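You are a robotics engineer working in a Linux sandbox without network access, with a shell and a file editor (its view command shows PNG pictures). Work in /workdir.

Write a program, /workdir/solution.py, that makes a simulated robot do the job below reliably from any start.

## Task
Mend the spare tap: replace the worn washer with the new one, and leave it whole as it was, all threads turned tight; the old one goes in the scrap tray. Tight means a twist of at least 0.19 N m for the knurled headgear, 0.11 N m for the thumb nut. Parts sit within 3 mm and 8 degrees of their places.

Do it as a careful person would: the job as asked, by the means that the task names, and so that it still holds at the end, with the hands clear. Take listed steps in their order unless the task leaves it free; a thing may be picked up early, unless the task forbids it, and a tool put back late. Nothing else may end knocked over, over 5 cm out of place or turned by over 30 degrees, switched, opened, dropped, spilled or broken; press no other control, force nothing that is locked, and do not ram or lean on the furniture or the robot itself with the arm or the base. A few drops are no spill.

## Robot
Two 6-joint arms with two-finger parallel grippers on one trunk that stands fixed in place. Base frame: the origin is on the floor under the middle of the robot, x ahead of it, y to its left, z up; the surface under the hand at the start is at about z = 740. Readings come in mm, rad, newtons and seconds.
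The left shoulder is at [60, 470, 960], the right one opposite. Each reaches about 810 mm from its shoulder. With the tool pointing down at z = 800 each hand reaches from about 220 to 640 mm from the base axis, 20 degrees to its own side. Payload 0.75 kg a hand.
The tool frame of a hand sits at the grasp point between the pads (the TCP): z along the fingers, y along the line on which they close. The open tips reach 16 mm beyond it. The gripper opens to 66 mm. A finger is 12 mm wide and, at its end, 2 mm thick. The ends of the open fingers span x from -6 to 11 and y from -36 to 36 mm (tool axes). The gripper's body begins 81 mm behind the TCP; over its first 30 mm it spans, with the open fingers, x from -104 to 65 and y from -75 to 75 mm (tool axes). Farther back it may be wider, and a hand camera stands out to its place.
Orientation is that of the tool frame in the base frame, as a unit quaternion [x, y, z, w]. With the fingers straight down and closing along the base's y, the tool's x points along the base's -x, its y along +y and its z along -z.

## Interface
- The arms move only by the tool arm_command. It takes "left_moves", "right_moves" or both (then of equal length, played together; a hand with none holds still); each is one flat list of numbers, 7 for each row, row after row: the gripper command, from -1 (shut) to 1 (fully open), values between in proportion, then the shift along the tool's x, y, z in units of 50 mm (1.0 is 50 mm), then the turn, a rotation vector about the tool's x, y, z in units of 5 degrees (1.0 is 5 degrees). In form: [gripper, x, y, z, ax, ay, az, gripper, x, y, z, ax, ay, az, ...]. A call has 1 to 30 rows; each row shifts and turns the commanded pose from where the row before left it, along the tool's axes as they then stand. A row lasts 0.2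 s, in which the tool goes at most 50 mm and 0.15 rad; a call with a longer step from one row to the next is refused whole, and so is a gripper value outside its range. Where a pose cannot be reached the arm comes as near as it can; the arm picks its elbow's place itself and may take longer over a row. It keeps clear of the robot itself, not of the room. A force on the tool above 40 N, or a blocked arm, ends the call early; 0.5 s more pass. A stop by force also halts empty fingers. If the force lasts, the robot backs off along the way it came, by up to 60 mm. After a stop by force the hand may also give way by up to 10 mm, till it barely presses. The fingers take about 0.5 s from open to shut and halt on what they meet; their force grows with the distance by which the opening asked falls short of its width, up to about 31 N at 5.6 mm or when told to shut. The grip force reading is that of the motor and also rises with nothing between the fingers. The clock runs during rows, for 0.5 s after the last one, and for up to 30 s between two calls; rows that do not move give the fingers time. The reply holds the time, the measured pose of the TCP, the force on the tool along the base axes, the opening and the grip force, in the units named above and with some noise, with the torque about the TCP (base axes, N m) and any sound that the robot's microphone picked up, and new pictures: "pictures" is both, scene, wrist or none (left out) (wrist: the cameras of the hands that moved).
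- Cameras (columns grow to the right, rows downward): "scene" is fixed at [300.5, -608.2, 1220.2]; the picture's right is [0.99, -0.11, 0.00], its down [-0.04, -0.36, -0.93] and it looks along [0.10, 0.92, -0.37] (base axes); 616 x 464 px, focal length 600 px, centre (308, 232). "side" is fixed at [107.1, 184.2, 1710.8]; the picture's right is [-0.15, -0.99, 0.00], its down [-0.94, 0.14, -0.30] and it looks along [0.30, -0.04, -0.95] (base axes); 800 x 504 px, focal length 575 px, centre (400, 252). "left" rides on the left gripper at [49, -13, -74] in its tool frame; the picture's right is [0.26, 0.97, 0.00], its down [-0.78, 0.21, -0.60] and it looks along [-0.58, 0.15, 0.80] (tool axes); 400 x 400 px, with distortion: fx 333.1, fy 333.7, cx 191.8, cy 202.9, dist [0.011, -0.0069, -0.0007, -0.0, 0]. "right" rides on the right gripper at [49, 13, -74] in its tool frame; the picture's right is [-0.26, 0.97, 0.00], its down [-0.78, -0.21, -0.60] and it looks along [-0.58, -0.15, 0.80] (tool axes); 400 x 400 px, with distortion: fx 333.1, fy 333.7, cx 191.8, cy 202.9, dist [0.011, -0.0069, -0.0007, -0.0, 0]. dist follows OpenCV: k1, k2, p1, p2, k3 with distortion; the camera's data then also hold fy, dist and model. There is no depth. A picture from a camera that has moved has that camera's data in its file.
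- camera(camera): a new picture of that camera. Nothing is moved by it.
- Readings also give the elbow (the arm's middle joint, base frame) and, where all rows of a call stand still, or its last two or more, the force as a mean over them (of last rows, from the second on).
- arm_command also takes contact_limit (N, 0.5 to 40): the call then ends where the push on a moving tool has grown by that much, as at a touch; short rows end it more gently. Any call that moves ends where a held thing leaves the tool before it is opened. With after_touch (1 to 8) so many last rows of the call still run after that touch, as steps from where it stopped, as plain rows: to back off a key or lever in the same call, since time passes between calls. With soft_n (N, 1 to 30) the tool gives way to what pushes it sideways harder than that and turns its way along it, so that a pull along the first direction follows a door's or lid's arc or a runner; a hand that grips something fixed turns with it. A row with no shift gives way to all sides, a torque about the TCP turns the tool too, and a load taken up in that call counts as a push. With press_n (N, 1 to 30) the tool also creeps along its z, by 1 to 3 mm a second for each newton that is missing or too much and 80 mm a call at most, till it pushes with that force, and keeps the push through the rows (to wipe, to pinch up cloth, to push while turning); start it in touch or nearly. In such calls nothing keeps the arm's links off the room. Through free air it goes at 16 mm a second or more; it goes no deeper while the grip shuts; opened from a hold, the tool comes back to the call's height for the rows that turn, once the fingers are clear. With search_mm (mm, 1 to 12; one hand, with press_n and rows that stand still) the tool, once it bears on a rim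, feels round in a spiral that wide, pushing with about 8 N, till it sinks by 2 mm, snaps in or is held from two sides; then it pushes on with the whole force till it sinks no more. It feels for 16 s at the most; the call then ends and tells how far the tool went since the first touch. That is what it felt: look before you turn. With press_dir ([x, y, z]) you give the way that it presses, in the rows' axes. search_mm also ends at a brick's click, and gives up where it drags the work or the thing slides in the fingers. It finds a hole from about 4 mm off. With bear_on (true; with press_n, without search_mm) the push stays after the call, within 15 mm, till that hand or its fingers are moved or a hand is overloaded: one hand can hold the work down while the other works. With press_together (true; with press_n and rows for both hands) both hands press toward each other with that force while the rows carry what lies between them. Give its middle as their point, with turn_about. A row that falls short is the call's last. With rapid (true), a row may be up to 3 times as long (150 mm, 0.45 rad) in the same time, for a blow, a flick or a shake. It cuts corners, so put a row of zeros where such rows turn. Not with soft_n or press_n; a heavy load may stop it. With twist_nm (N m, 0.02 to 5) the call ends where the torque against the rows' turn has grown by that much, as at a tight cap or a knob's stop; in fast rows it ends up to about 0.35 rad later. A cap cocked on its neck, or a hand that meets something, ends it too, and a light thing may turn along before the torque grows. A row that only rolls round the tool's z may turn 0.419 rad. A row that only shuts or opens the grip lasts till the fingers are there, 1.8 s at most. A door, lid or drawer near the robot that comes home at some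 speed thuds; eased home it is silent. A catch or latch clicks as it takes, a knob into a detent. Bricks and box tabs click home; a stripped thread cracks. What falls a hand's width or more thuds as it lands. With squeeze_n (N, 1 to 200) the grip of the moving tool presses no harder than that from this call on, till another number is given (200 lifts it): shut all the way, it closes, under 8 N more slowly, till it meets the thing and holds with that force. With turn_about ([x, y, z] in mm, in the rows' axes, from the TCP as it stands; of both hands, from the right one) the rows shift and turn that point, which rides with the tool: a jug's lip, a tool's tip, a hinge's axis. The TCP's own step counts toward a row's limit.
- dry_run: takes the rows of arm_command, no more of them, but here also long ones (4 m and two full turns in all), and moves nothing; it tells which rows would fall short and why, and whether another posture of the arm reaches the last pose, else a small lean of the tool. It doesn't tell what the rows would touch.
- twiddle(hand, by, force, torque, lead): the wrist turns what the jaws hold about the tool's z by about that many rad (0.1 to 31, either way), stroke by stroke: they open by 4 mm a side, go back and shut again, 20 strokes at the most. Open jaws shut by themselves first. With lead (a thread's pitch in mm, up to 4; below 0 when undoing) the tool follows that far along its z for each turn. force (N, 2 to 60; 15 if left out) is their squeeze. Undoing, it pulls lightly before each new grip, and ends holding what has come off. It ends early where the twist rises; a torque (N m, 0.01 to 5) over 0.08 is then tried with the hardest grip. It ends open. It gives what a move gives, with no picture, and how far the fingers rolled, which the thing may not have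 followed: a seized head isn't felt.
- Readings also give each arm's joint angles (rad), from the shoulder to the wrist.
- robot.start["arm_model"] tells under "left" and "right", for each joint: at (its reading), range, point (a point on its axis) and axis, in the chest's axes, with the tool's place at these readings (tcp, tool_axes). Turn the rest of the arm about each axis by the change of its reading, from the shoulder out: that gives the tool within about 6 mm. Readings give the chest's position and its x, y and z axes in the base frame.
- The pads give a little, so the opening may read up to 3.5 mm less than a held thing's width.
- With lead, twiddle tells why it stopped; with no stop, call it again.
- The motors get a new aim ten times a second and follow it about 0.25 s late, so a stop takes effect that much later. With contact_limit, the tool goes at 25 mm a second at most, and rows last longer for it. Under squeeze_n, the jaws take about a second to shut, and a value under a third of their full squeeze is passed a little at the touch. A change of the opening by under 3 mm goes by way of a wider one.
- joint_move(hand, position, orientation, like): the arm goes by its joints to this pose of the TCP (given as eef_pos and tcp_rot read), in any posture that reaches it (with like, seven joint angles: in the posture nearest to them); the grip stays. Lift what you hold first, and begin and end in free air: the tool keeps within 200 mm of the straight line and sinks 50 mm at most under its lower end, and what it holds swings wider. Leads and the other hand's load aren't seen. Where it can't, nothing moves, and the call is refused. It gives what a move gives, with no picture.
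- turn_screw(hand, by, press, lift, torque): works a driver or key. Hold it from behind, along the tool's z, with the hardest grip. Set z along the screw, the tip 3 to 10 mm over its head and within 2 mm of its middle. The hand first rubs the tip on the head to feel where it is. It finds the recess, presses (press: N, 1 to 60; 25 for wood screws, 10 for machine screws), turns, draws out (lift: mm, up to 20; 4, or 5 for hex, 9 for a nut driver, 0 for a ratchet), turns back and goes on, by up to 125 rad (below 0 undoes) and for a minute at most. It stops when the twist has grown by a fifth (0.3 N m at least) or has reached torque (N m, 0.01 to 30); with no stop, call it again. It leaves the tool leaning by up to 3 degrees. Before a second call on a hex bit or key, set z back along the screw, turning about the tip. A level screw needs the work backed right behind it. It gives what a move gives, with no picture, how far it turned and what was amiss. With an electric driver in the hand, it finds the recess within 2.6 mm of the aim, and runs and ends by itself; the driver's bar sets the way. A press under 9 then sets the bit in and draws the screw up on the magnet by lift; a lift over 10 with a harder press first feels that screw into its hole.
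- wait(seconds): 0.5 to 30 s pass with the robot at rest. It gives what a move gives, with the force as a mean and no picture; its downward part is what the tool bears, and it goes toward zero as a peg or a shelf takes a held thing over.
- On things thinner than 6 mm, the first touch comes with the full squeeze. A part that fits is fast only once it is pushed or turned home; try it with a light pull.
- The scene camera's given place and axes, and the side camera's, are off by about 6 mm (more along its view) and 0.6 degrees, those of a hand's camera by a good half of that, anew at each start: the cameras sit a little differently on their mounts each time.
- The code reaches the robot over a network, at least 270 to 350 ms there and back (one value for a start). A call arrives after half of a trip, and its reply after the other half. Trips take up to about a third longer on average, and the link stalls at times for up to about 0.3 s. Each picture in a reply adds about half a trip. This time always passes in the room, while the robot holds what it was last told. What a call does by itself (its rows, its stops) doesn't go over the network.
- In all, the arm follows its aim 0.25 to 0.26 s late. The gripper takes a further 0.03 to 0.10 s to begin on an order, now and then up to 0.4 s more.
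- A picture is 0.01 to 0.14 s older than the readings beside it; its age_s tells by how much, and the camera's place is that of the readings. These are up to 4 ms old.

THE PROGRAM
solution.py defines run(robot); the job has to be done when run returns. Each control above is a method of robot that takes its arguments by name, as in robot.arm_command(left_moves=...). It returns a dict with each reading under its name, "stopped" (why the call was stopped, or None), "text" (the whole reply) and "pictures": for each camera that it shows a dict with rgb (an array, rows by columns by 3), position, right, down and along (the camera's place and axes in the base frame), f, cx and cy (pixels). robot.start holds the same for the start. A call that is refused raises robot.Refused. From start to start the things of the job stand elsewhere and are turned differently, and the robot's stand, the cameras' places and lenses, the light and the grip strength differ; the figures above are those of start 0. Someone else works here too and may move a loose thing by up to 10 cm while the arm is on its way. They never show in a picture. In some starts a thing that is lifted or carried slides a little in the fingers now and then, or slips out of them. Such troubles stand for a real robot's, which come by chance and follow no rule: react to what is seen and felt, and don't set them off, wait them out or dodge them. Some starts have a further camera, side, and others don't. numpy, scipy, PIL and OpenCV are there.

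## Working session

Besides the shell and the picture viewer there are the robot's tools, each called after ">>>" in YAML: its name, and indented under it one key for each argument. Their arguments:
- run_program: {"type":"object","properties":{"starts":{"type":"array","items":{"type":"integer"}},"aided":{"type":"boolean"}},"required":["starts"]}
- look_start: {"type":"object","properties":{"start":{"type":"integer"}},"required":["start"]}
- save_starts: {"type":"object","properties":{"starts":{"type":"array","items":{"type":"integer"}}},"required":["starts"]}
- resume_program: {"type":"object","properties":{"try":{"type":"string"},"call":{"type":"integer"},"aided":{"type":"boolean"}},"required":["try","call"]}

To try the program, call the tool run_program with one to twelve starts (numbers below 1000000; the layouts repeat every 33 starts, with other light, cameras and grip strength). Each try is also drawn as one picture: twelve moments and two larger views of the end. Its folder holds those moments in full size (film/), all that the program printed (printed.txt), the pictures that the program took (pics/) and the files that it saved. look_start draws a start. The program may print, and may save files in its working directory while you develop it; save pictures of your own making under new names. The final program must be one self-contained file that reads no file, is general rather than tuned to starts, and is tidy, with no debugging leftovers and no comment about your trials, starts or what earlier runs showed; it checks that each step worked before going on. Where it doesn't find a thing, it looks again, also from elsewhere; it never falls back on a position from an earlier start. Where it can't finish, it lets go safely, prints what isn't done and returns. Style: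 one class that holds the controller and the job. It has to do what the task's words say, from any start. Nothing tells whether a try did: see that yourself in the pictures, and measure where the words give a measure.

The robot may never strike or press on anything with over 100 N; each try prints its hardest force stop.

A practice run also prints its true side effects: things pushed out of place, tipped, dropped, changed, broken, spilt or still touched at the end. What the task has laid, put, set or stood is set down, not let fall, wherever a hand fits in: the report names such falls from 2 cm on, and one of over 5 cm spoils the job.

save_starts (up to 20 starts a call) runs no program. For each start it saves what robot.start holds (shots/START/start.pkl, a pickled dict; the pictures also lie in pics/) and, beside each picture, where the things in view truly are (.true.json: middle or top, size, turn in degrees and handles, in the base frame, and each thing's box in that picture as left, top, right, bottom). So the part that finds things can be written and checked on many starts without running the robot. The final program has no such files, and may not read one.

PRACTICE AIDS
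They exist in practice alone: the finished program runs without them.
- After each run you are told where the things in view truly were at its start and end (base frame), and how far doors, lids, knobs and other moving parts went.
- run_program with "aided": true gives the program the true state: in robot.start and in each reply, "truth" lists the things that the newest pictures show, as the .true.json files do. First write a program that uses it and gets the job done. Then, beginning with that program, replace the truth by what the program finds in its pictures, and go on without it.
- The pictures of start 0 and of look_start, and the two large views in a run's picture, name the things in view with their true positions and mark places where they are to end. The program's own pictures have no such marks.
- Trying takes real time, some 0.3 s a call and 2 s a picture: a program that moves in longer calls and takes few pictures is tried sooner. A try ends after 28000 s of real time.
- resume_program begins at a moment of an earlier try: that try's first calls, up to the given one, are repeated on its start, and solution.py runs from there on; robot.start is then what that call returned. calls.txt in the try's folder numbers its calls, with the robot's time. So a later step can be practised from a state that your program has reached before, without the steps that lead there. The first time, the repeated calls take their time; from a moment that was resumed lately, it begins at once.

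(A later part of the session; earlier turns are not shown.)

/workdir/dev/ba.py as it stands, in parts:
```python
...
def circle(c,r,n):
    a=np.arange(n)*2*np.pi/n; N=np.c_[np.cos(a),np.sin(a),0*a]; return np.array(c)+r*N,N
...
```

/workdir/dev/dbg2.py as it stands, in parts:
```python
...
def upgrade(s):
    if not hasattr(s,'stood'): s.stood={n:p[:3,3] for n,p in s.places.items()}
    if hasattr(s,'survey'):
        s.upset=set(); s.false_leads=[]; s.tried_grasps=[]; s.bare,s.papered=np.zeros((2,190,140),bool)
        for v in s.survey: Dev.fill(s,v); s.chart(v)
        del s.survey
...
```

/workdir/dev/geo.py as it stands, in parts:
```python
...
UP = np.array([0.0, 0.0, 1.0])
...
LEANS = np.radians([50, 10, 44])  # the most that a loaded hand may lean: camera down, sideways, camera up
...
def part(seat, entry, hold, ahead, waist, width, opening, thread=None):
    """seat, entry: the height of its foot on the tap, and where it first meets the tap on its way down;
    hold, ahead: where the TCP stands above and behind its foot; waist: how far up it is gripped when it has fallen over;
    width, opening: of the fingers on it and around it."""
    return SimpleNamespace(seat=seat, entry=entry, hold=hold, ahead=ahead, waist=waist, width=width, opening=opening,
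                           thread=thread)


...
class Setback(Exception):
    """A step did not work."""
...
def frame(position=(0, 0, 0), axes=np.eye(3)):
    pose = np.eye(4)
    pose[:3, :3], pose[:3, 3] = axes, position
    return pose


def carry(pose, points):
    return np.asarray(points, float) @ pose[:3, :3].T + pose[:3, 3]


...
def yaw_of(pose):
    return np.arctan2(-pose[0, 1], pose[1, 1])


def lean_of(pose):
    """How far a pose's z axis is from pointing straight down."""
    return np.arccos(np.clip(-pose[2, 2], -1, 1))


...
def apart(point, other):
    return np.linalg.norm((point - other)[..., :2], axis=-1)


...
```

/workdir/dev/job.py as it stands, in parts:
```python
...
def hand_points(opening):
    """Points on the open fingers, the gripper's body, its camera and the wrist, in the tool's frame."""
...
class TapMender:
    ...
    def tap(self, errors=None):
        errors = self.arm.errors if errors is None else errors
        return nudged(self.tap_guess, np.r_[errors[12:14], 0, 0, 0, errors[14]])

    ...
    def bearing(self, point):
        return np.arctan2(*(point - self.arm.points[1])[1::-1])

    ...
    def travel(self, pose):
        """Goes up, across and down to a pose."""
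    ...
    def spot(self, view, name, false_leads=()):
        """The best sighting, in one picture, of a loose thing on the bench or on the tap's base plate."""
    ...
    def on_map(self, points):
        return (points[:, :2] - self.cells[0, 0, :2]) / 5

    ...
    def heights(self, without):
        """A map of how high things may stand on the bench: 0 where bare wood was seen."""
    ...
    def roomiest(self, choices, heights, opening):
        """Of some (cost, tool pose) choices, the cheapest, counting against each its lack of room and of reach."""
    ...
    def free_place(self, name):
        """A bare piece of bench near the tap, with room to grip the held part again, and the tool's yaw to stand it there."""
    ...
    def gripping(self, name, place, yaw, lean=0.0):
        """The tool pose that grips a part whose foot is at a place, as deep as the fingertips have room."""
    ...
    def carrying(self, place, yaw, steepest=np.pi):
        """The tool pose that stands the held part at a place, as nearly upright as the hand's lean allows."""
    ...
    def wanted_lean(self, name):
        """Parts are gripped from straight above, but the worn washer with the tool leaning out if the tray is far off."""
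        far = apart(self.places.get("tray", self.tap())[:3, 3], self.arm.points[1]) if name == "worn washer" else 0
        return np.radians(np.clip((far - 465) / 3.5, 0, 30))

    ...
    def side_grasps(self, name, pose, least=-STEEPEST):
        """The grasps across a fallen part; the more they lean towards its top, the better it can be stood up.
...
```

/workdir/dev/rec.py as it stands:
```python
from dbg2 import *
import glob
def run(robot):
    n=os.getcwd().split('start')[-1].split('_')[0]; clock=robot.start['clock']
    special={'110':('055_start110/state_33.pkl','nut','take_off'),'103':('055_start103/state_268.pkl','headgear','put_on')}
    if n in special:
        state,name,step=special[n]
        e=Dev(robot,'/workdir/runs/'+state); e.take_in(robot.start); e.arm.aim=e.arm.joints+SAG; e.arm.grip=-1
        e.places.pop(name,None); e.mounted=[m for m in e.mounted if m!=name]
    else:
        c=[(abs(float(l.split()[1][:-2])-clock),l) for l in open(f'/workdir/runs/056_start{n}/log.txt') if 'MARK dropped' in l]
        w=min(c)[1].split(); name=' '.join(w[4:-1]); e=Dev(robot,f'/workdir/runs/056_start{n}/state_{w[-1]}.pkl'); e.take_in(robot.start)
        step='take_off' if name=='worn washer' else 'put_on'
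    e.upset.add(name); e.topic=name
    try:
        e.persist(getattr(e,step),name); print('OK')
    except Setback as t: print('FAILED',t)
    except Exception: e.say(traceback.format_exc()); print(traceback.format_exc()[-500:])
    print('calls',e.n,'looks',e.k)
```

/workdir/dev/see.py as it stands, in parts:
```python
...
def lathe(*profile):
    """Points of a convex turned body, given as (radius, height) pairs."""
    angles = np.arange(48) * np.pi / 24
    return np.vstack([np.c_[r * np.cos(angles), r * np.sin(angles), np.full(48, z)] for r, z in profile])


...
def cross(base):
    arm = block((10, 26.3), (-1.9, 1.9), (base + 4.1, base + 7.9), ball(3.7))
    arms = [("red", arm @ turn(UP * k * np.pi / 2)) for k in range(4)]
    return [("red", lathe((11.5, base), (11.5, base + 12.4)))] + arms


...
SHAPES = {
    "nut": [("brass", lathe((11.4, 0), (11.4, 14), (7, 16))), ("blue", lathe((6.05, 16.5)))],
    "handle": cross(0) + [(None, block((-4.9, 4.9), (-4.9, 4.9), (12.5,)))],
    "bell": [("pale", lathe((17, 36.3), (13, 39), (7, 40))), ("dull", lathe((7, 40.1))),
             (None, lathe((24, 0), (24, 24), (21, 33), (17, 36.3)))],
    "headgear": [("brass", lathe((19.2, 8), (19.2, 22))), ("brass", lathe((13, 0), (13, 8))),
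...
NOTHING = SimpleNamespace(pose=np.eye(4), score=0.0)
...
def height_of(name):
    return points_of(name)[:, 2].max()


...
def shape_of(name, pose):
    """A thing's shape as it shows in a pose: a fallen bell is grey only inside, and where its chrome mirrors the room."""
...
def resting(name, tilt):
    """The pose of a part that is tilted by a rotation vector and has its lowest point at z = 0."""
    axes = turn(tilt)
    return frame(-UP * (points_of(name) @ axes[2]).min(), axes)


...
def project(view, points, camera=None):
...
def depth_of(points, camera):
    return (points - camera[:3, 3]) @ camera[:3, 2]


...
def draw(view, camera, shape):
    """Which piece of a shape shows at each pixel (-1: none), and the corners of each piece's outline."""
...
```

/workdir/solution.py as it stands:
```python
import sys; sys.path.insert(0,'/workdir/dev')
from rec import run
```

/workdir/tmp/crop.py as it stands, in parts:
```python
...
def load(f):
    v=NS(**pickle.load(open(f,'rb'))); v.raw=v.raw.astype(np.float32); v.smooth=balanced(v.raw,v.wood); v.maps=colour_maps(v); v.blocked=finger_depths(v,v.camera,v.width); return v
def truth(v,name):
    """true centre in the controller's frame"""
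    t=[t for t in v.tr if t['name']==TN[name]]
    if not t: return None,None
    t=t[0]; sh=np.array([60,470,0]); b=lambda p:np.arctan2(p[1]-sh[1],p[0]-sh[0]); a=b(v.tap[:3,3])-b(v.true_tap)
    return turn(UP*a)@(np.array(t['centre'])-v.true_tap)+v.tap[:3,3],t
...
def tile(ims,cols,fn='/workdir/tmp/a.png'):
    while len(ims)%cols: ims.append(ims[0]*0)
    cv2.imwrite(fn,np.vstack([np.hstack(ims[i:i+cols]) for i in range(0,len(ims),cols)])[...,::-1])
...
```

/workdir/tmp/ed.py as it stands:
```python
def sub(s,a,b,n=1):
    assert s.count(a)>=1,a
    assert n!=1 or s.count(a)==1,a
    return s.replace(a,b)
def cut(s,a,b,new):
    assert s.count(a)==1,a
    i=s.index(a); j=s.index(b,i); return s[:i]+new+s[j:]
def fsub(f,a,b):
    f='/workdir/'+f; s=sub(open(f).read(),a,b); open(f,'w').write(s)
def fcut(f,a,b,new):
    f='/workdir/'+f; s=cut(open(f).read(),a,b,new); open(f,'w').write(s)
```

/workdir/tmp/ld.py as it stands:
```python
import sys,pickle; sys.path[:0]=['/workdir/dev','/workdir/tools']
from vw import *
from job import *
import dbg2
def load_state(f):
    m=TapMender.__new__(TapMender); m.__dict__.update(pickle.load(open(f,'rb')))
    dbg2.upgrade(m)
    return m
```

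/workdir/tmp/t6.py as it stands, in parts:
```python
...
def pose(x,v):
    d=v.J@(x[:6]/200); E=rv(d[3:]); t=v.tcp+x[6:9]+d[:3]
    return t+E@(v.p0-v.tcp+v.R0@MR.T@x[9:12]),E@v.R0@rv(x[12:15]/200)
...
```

View /workdir/tmp/a.png

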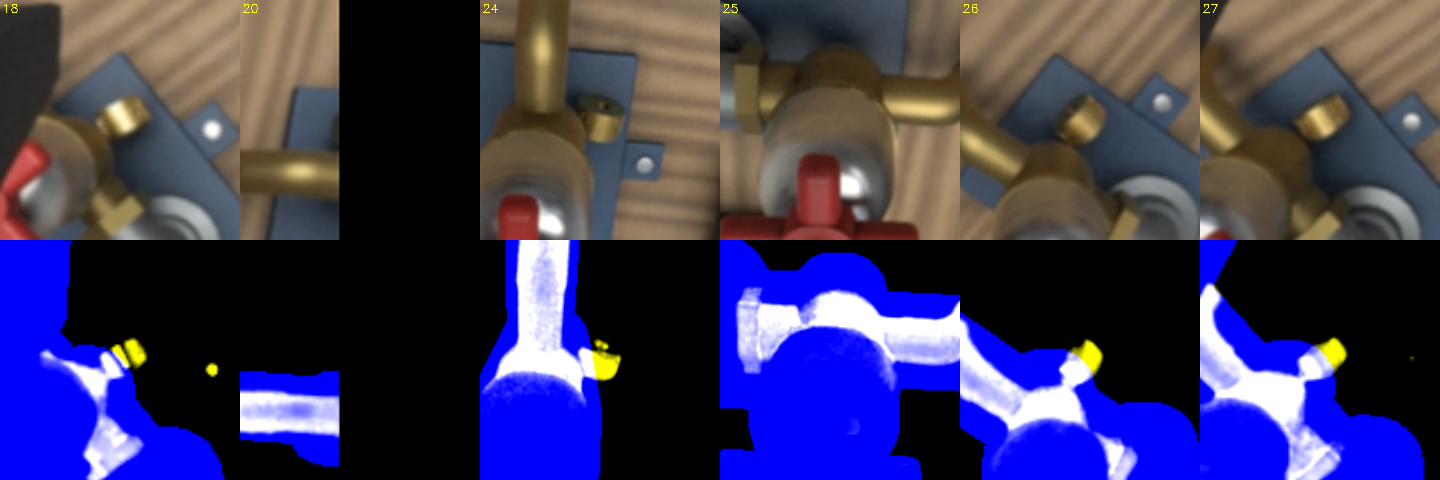

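```bash
cd /workdir/tmp; grep MARK ../runs/058_start103/log.txt | head -4; grep -E "spot|search|stayed|refit" ../runs/057_start110/log.txt | grep -v "> spot" | head -16 | cut -c1-150; cat > m1.py <<'E'
from ld import *
f=sys.argv[1]; s=load_state(f); name=sys.argv[2]
v=pickle.load(open(sys.argv[3],'rb')); s.places=v['places']; s.held=None
import cv2
h=s.heights(name); im=cv2.applyColorMap((h*2).clip(0,255).astype(np.uint8),cv2.COLORMAP_JET); im=cv2.resize(im,None,fx=5,fy=5,interpolation=0)
P=lambda p:tuple(np.rint(s.on_map(np.atleast_2d(p))[0]*5+2).astype(int))
for c,p in s.side_grasps(name,s.places[name],0.4):
    try: cost=s.roomiest([(c,p)],h,52)[0]
    except Setback: cost=-1
    print(round(c),round(cost),np.degrees([yaw_of(p),lean_of(p)]).round())
c,p=next(s.side_grasps(name,s.places[name]))
for q in carry(p,hand_points(52)):
    if q[2]<BENCH+58: cv2.circle(im,P(q),1,(255,255,255),-1)
cv2.imwrite('a.png',im)
E
python m1.py ../runs/058_start103/state_324.pkl headgear ../runs/058_start103/v044.pkl; cp a.png b.png
cat > body.py <<'E'
from crop import *
ims=[]
shape=[(None,lathe((10,12),(17.5,20),(17.5,68))),(None,lathe((25,68),(25,78)))]+SHAPES['body'][3:]
for run,k in (('056_start6',46),('056_start6',47),('056_start6',48),('056_start6',8),('056_start6',9),('056_start6',14)):
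    v=load(f'/workdir/runs/{run}/v{k:03d}.pkl'); c=v.tap[:3,3]+[0,0,40]; p=project(v,c); s=70*333/depth_of(c,v.pose); K=200/s; M=np.array([[K,0,200-p[0]*K],[0,K,200-p[1]*K]])
    im=cv2.warpAffine(v.smooth,M,(400,400),flags=cv2.INTER_CUBIC).clip(0,255).astype(np.uint8); cam=np.linalg.inv(v.tap)@v.pose
    for h in draw(v,cam,shape)[1].values(): cv2.polylines(im,[np.rint((project(v,h,cam)*K+M[:,2])*16).astype(np.int32)],True,(0,255,255),1,cv2.LINE_AA,4)
    ims.append(im)
tile(ims,3)
E
python body.py
```

```text
[268 630s]  MARK put_on ('headgear',) 268
[289 667s]  MARK put_on ('headgear',) 289
[324 744s]  MARK put_on ('headgear',) 324
[364 838s]  MARK put_on ('headgear',) 364
[34 208s]        > search nut
[36 212s]          < spot {pose=<[ 3.5 25.  21.5] y180 l[0. 0.]> score=0.35} 
[38 215s]          < spot {pose=<[ 1.59 26.97 21.5 ] y180 l[-0.  0.]> score=0.39} 
[40 219s]          < spot {pose=<[ 0.49 24.75 16.4 ] y139 l[-43.12  37.73]> score=0.41} 
[42 222s]          < spot {pose=<[-343.19 -105.53 -740.  ] y-0 l[0. 0.]> score=0.00} 
[44 226s]          < spot {pose=<[268.27  18.05  -0.  ] y-0 l[0. 0.]> score=0.25} 
[47 235s]          < spot {pose=<[-9.42 34.69 16.4 ] y-25 l[ 52.02 -24.01]> score=0.57} 
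[49 241s]          < spot {pose=<[-9.56 27.65 16.4 ] y-1 l[57.28 -1.32]> score=0.68} 
[51 247s]          < spot {pose=<[ 3.8  26.27 21.5 ] y180 l[0. 0.]> score=0.52} 
[53 254s]          < spot {pose=<[ 64.07 -88.98  -0.  ] y-0 l[-0.  0.]> score=0.00} 
[56 263s]          < spot {pose=<[-8.81 26.27 16.4 ] y46 l[39.78 41.23]> score=0.36} 
[58 266s]          < spot {pose=<[-3.26 26.05 21.5 ] y180 l[0. 0.]> score=0.36} 
[60 270s]          < spot {pose=<[-343.19 -105.53 -740.  ] y-0 l[0. 0.]> score=0.00} 
[62 273s]          < spot {pose=<[-343.19 -105.53 -740.  ] y-0 l[0. 0.]> score=0.00} 
[64 277s]          < spot {pose=<[-343.19 -105.53 -740.  ] y-0 l[0. 0.]> score=0.00} 
[68 290s]        > stayed nut view31
0 -1 [49. 44.]
15 447 [49. 35.]
31 143 [49. 26.]
10 -1 [-131.   44.]
25 260 [-131.   35.]
41 178 [-131.   26.]
```

View /workdir/tmp/b.png

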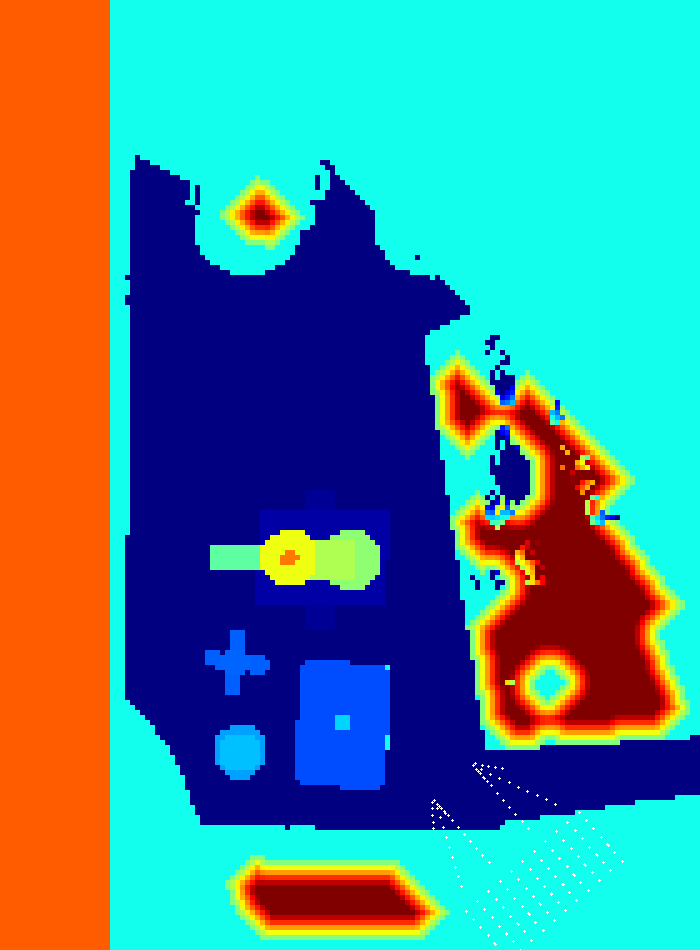

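View /workdir/tmp/a.png

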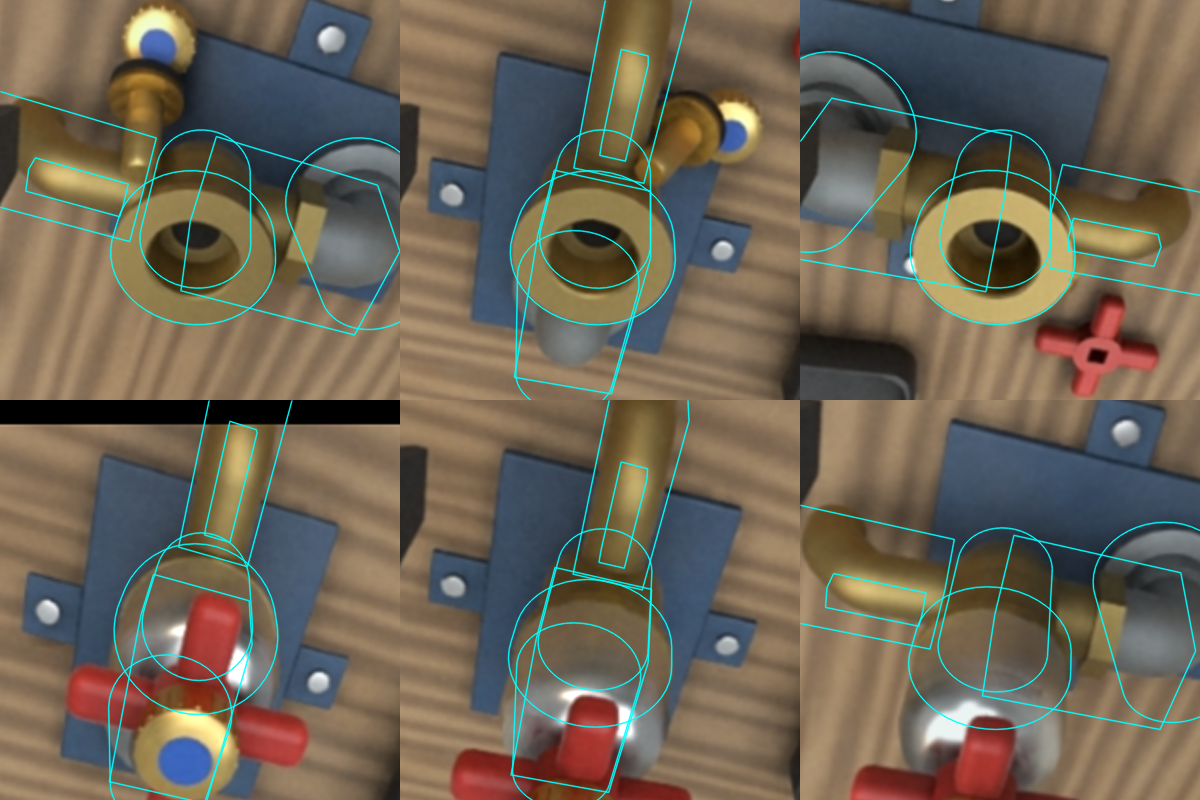

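```bash
cd /workdir/tmp; cat > e3.py <<'E'
from ed import *
G,S,J='dev/geo.py','dev/see.py','dev/job.py'
fsub(S,'''             (None, lathe((20, 5), (25, 72), (25, 78))), (None, lathe((27, 5), (18, 66)) + [62, 0, 0]),
''','''             (None, lathe((10, 18), (17.5, 24), (17.5, 70))), (None, lathe((25, 69), (25, 78))),
             (None, lathe((27, 5), (18, 66)) + [62, 0, 0]),
''')
fsub(J,'''        if lean > steepest:
            tool = resting(self.held, np.cross(UP, tool[:3, 2]) * (lean - steepest) / np.sin(lean)) @ tool
''','''        if lean > steepest:
            tilt = lean - steepest if lean < steepest + 0.4 else max(lean - steepest, np.pi / 2)
            tool = resting(self.held, np.cross(UP, tool[:3, 2]) * tilt / np.sin(lean)) @ tool
''')
fsub(J,'''    def carrying(self, place, yaw, steepest=np.pi):
        """The tool pose that stands the held part at a place, as nearly upright as the hand's lean allows."""''','''    def carrying(self, place, yaw):
        """The tool pose that stands the held part at a place, or lays it there if the hand cannot lean far enough."""''')
fsub(J,'''        steepest = min(steepest, np.interp(tool[2, 0] / (np.sin(lean) + 1e-9), (-1, 0, 1), LEANS))
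''','''        steepest = np.interp(tool[2, 0] / (np.sin(lean) + 1e-9), (-1, 0, 1), LEANS)
''')
fsub(J,'''        pose = self.carrying(place, yaw, self.wanted_lean(self.held) + 0.1)
''','''        pose = self.gripping(self.held, place, yaw, self.wanted_lean(self.held))
''')
fsub(J,'''        costs[(room < 10) | (reach > 620)] = np.inf
''','''        costs += sum(40 * (apart(self.cells, place) < 40) for place in self.tried_places)
        costs[(room < 10) | (reach > 620)] = np.inf
''')
fsub(J,'''        _, pose, place = min(options, key=lambda option: option[0])
''','''        _, pose, place = min(options, key=lambda option: option[0])
        self.tried_places.append(place)
''')
fsub(J,'''            self.cluttered.append(place)
            raise Setback(f"something''','''            raise Setback(f"something''')
fsub(J,'self.cluttered, self.false_leads, self.tried_grasps = [], [], []','self.cluttered, self.false_leads, self.tried_grasps, self.tried_places = [], [], [], []')
fsub(J,'        self.false_leads, self.tried_grasps = [], []','        self.false_leads, self.tried_grasps, self.tried_places = [], [], []')
fsub(J,'''                best = max(best, self.spot(view, name, self.false_leads), key=lambda sighting: sighting.score)
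                self.chart(view)
''','''                self.chart(view)
                best = max(best, self.spot(view, name, self.false_leads), key=lambda sighting: sighting.score)
''')
fsub(J,'''        within_reach = [seen for seen in sightings if apart(seen.pose[:3, 3], self.arm.points[1]) < 680]
        return max(within_reach + [NOTHING], key=lambda seen: seen.score)
''','''        return max([seen for seen in sightings if self.on_bench(seen.pose[:3, 3])] + [NOTHING], key=lambda seen: seen.score)
''')
fsub(J,'''    def chart(self, view):''','''    def on_bench(self, point):
        """Whether a point is within reach and has bare wood near it."""
        return apart(point, self.arm.points[1]) < 680 and self.bare[apart(self.cells, point) < 80].sum() > 200

    def chart(self, view):''')
fsub(J,'''            self.travel(grasp @ frame([15, 0, -65]))
''','''            with suppress(Setback):
                self.travel(grasp @ frame([15, 0, -65]))
''') if 0 else None
fsub('dev/dbg2.py',"QUIET={","QUIET={'on_bench',")
fsub('dev/dbg2.py',"def upgrade(s):\n","def upgrade(s):\n    s.tried_places=[]\n")
fsub('dev/rec.py',"    e.upset.add(name); e.topic=name\n","""    e.upset.add(name); e.topic=name; count=[0]; rec=e.recover
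    def limited(n):
        count[0]+=1
        if count[0]>4 or e.k>k0+70: raise RuntimeError('enough')
        rec(n)
    e.recover=limited; k0=e.k
""")
fsub('dev/rec.py',"    except Setback as t: print('FAILED',t)\n","    except (Setback,RuntimeError) as t: print('FAILED',t)\n")
fsub('dev/dbg2.py',"not in('robot','f',","not in('robot','f','recover',")
E
python e3.py; cat > m2.py <<'E'
from ld import *
import time
s=load_state(sys.argv[1]); t=time.time()
for i in range(3):
    place,yaw=s.free_place(s.held); p=s.carrying(place,yaw); part=p@s.in_hand; print(place,np.degrees([yaw,yaw-s.bearing(place),lean_of(p)]).round(),'part axis',part[:3,2],time.time()-t)
E
python m2.py ../runs/058_start103/state_324.pkl; python m2.py ../runs/058_start103/state_289.pkl; cat > sp.py <<'E'
from crop import *
import job,glob
from ld import load_state
run,name=sys.argv[1:3]; s=load_state(sorted(glob.glob(f'/workdir/runs/{run}/state_*.pkl'))[0]); ims=[]
for k in map(int,sys.argv[3].split(',')):
    v=load(f'/workdir/runs/{run}/v{k:03d}.pkl'); s.mounted=v.mounted; s.places=dict(v.places); s.upset={name}; seen=s.spot(v,name); c,t=truth(v,name)
    cen=carry(seen.pose,UP*height_of(name)/2); print(k,'%.2f'%seen.score,cen-v.tap[:3,3],seen.pose[:3,2],None if c is None else (c-v.tap[:3,3],t['tilt']))
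    im=v.smooth.clip(0,255).astype(np.uint8).copy(); im[np.isfinite(v.blocked)]//=2; cam=np.linalg.inv(seen.pose)@v.pose
    if seen.score>0:
      for h in draw(v,cam,shape_of(name,seen.pose))[1].values(): cv2.polylines(im,[np.rint(project(v,h,cam)*16).astype(np.int32)],True,(0,255,255),1,cv2.LINE_AA,4)
    ims.append(im)
tile(ims,3)
E
python sp.py 057_start110 nut 18,19,20,23,24,31; grep -A14 "\[64 " ../runs/057_start110/log.txt | grep -E "best_grasp|move|refit" | cut -c1-150
```

```text
[270.  70. 740.] [-17.  45.   0.] part axis [ 0.95 -0.3  -0.  ] 3.894139289855957
[275. 110. 740.] [-74. -15.   0.] part axis [ 0.27 -0.96 -0.  ] 7.9041588306427
[305.  15. 740.] [13. 75.  0.] part axis [ 0.97  0.23 -0.  ] 12.015452861785889
[315. 100. 740.] [-100.  -45.    8.] part axis [-0.18 -0.98 -0.  ] 4.07292914390564
[275. 105. 740.] [-75. -15.   8.] part axis [ 0.27 -0.96 -0.  ] 8.39572024345398
[365.  55. 740.] [-129.  -75.    8.] part axis [-0.63 -0.78 -0.  ] 12.51682448387146
18 0.42 [ 1.67 27.   13.25] [-0.  0. -1.] (array([-1.55, 27.97, 18.  ]), 90)
19 0.48 [ 7.2  27.62 13.25] [-0.  0. -1.] (array([-1.55, 27.97, 18.  ]), 90)
20 0.00 [-343.19 -105.53 -731.75] [0. 0. 1.] (array([-1.55, 27.97, 18.  ]), 90)
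23 0.71 [-1.92 27.36 16.4 ] [ 0.98 -0.18 -0.  ] (array([-1.55, 27.97, 18.  ]), 90)
24 0.58 [-1.06 24.57 16.4 ] [ 0.48 -0.88 -0.  ] (array([-1.55, 27.97, 18.  ]), 90)
31 0.69 [-7.56 29.2  16.4 ] [-0.96  0.27  0.  ] (array([-1.55, 27.97, 18.  ]), 90)
[64 277s]        > best_grasp nut
[64 277s]        < best_grasp <[-1.41 34.05 23.94] y-91 l[ -0.91 -39.79]> 
[66 287s]        · move [-2.39 -1.58  0.97] [-0.06  0.21 -0.3 ] <[  2.2   91.56 173.04] y-91 l[ -0.55 -39.75]> j5 -1.88 F[-1.2 -0.2 -0.8] Mz 0.01 w 66
[67 290s]        · move [-1.73 -2.18 -1.12] [-0.38  0.33 -0.14] <[ 1.54 92.11 61.45] y-91 l[ -0.58 -39.52]> j5 -2.39 F[-2.2  0.9  0. ] Mz -0.01 w 66.0
[68 290s]            · refit 31 {pose=<[-9.32 28.35 16.4 ] y-17 l[ 54.74 -16.92]> score=0.11}
[69 295s]            · move [-1.27 -1.83  3.73] [-0.25 -0.38 -0.4 ] <[  2.81  93.91 170.3 ] y-91 l[ -0.58 -39.34]> j5 -1.87 F[ 1.   1.4 -3.1] Mz 0.04 
[71 306s]            · move [0.46 0.88 0.64] [-0.12 -0.39  0.47] <[-35.26  43.9  309.92] y-66 l[-14.86  19.02]> j5 -0.25 F[-4.   4.9 -3.1] Mz 0.02 w 6
[73 310s]            · move [0.91 1.93 1.09] [ 0.11 -0.27  0.01] <[ 42.99 123.97 309.48] y-50 l[-19.52  13.9 ]> j5 -0.24 F[-6.5  5.  -4. ] Mz 0.0 w 66
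```

View /workdir/tmp/a.png

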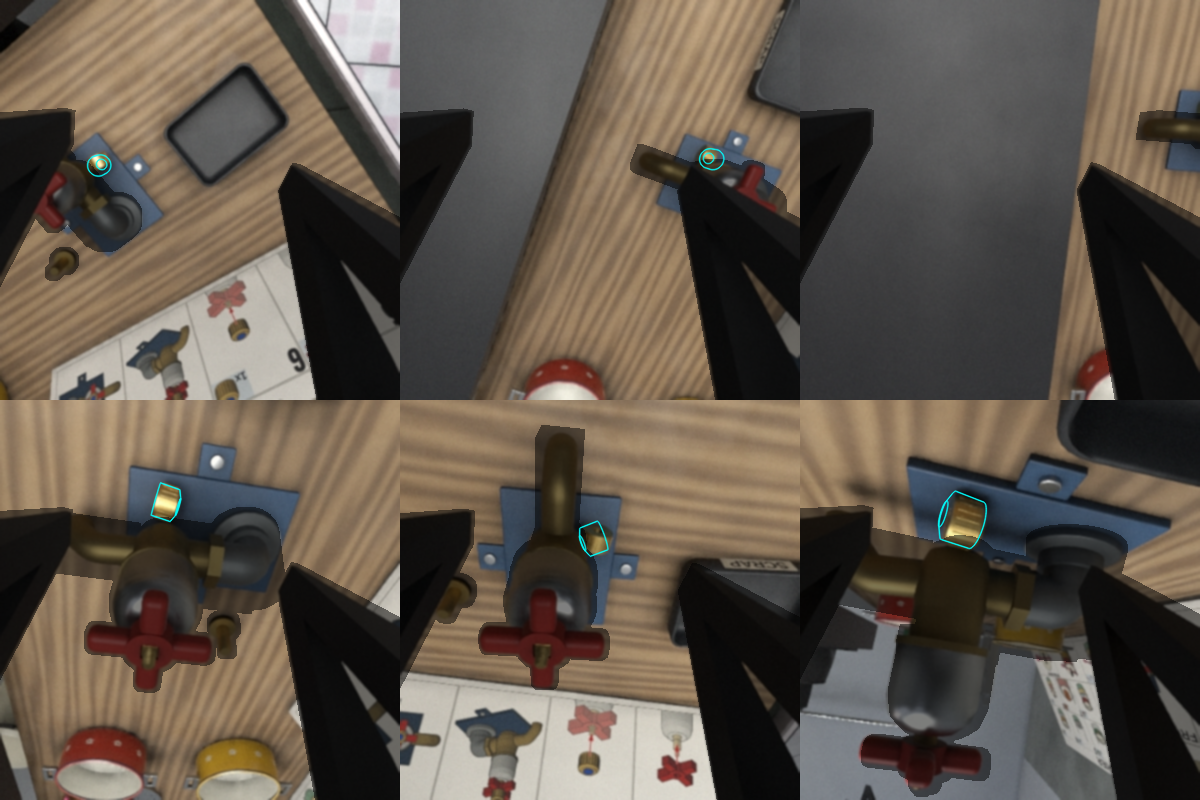

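```bash
cd /workdir && ls dev tools runs | head -150 && wc -l dev/*.py && cat tools/build.sh
```

```text
dev:
__pycache__
ba.py
base.py
core.py
core_old.py
dbg.py
dbg2.py
dbg3.py
exp_drop.py
exp_grip.py
geo.py
job.py
kin.py
rec.py
see.py
vis.py

runs:
002_start1
004_start0
005_start0
006_start1
006_start2
007_start1
007_start4
007_start6
008_start1
009_start0
010_start1
011_start1
012_start1
013_start1
014_start1
015_start1
016_start1
017_start1
018_start1
019_start1
020_start1
021_start1
022_start1
023_start1
024_start1
025_start1
026_start1
027_start0
027_start12
027_start18
027_start19
027_start22
027_start27
027_start29
027_start5
028_start0
028_start1
028_start2
028_start3
029_start3
029_start4
030_start0
030_start1
030_start10
030_start11
030_start12
030_start2
030_start4
030_start5
030_start6
030_start7
030_start8
030_start9
031_start0
031_start1
031_start11
031_start12
031_start13
031_start14
031_start15
031_start16
031_start17
031_start5
031_start6
031_start7
032_start14
033_start14
034_start14
035_start14
036_start14
037_start13
037_start14
037_start18
037_start7
038_start13
038_start19
038_start20
038_start21
038_start22
038_start23
038_start24
038_start25
038_start26
038_start27
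039_start10
039_start2
039_start27
039_start28
039_start29
039_start3
039_start30
039_start31
039_start32
039_start4
039_start8
039_start9
040_start10
040_start27
040_start28
040_start31
040_start33
040_start34
040_start35
040_start36
040_start37
040_start38
040_start39
040_start40
044_start31
044_start40
044_start46
044_start55
044_start62
044_start63
044_start65
044_start75
044_start77
044_start84
044_start88
044_start93
045_start40
046_start38
047_start40
048_start41
048_start42
048_start43
048_start44
048_start45
048_start47
048_start48
048_start49
    78 dev/ba.py
    49 dev/base.py
   410 dev/core.py
   410 dev/core_old.py
    72 dev/dbg.py
   118 dev/dbg2.py
    25 dev/dbg3.py
    45 dev/exp_drop.py
    21 dev/exp_grip.py
   129 dev/geo.py
   954 dev/job.py
    22 dev/kin.py
    24 dev/rec.py
   435 dev/see.py
    37 dev/vis.py
  2829 total
#!/bin/bash
# assembles the self-contained solution
cd /workdir
{ cat dev/geo.py; printf '\n\n# ---- what things look like\n\n'; sed '1,3d' dev/see.py; printf '\n\n# ---- the robot and the job\n\n'; sed '1,3d' dev/job.py; } > solution.py
python -c "import ast;ast.parse(open('/workdir/solution.py').read())" && wc -l solution.py
```

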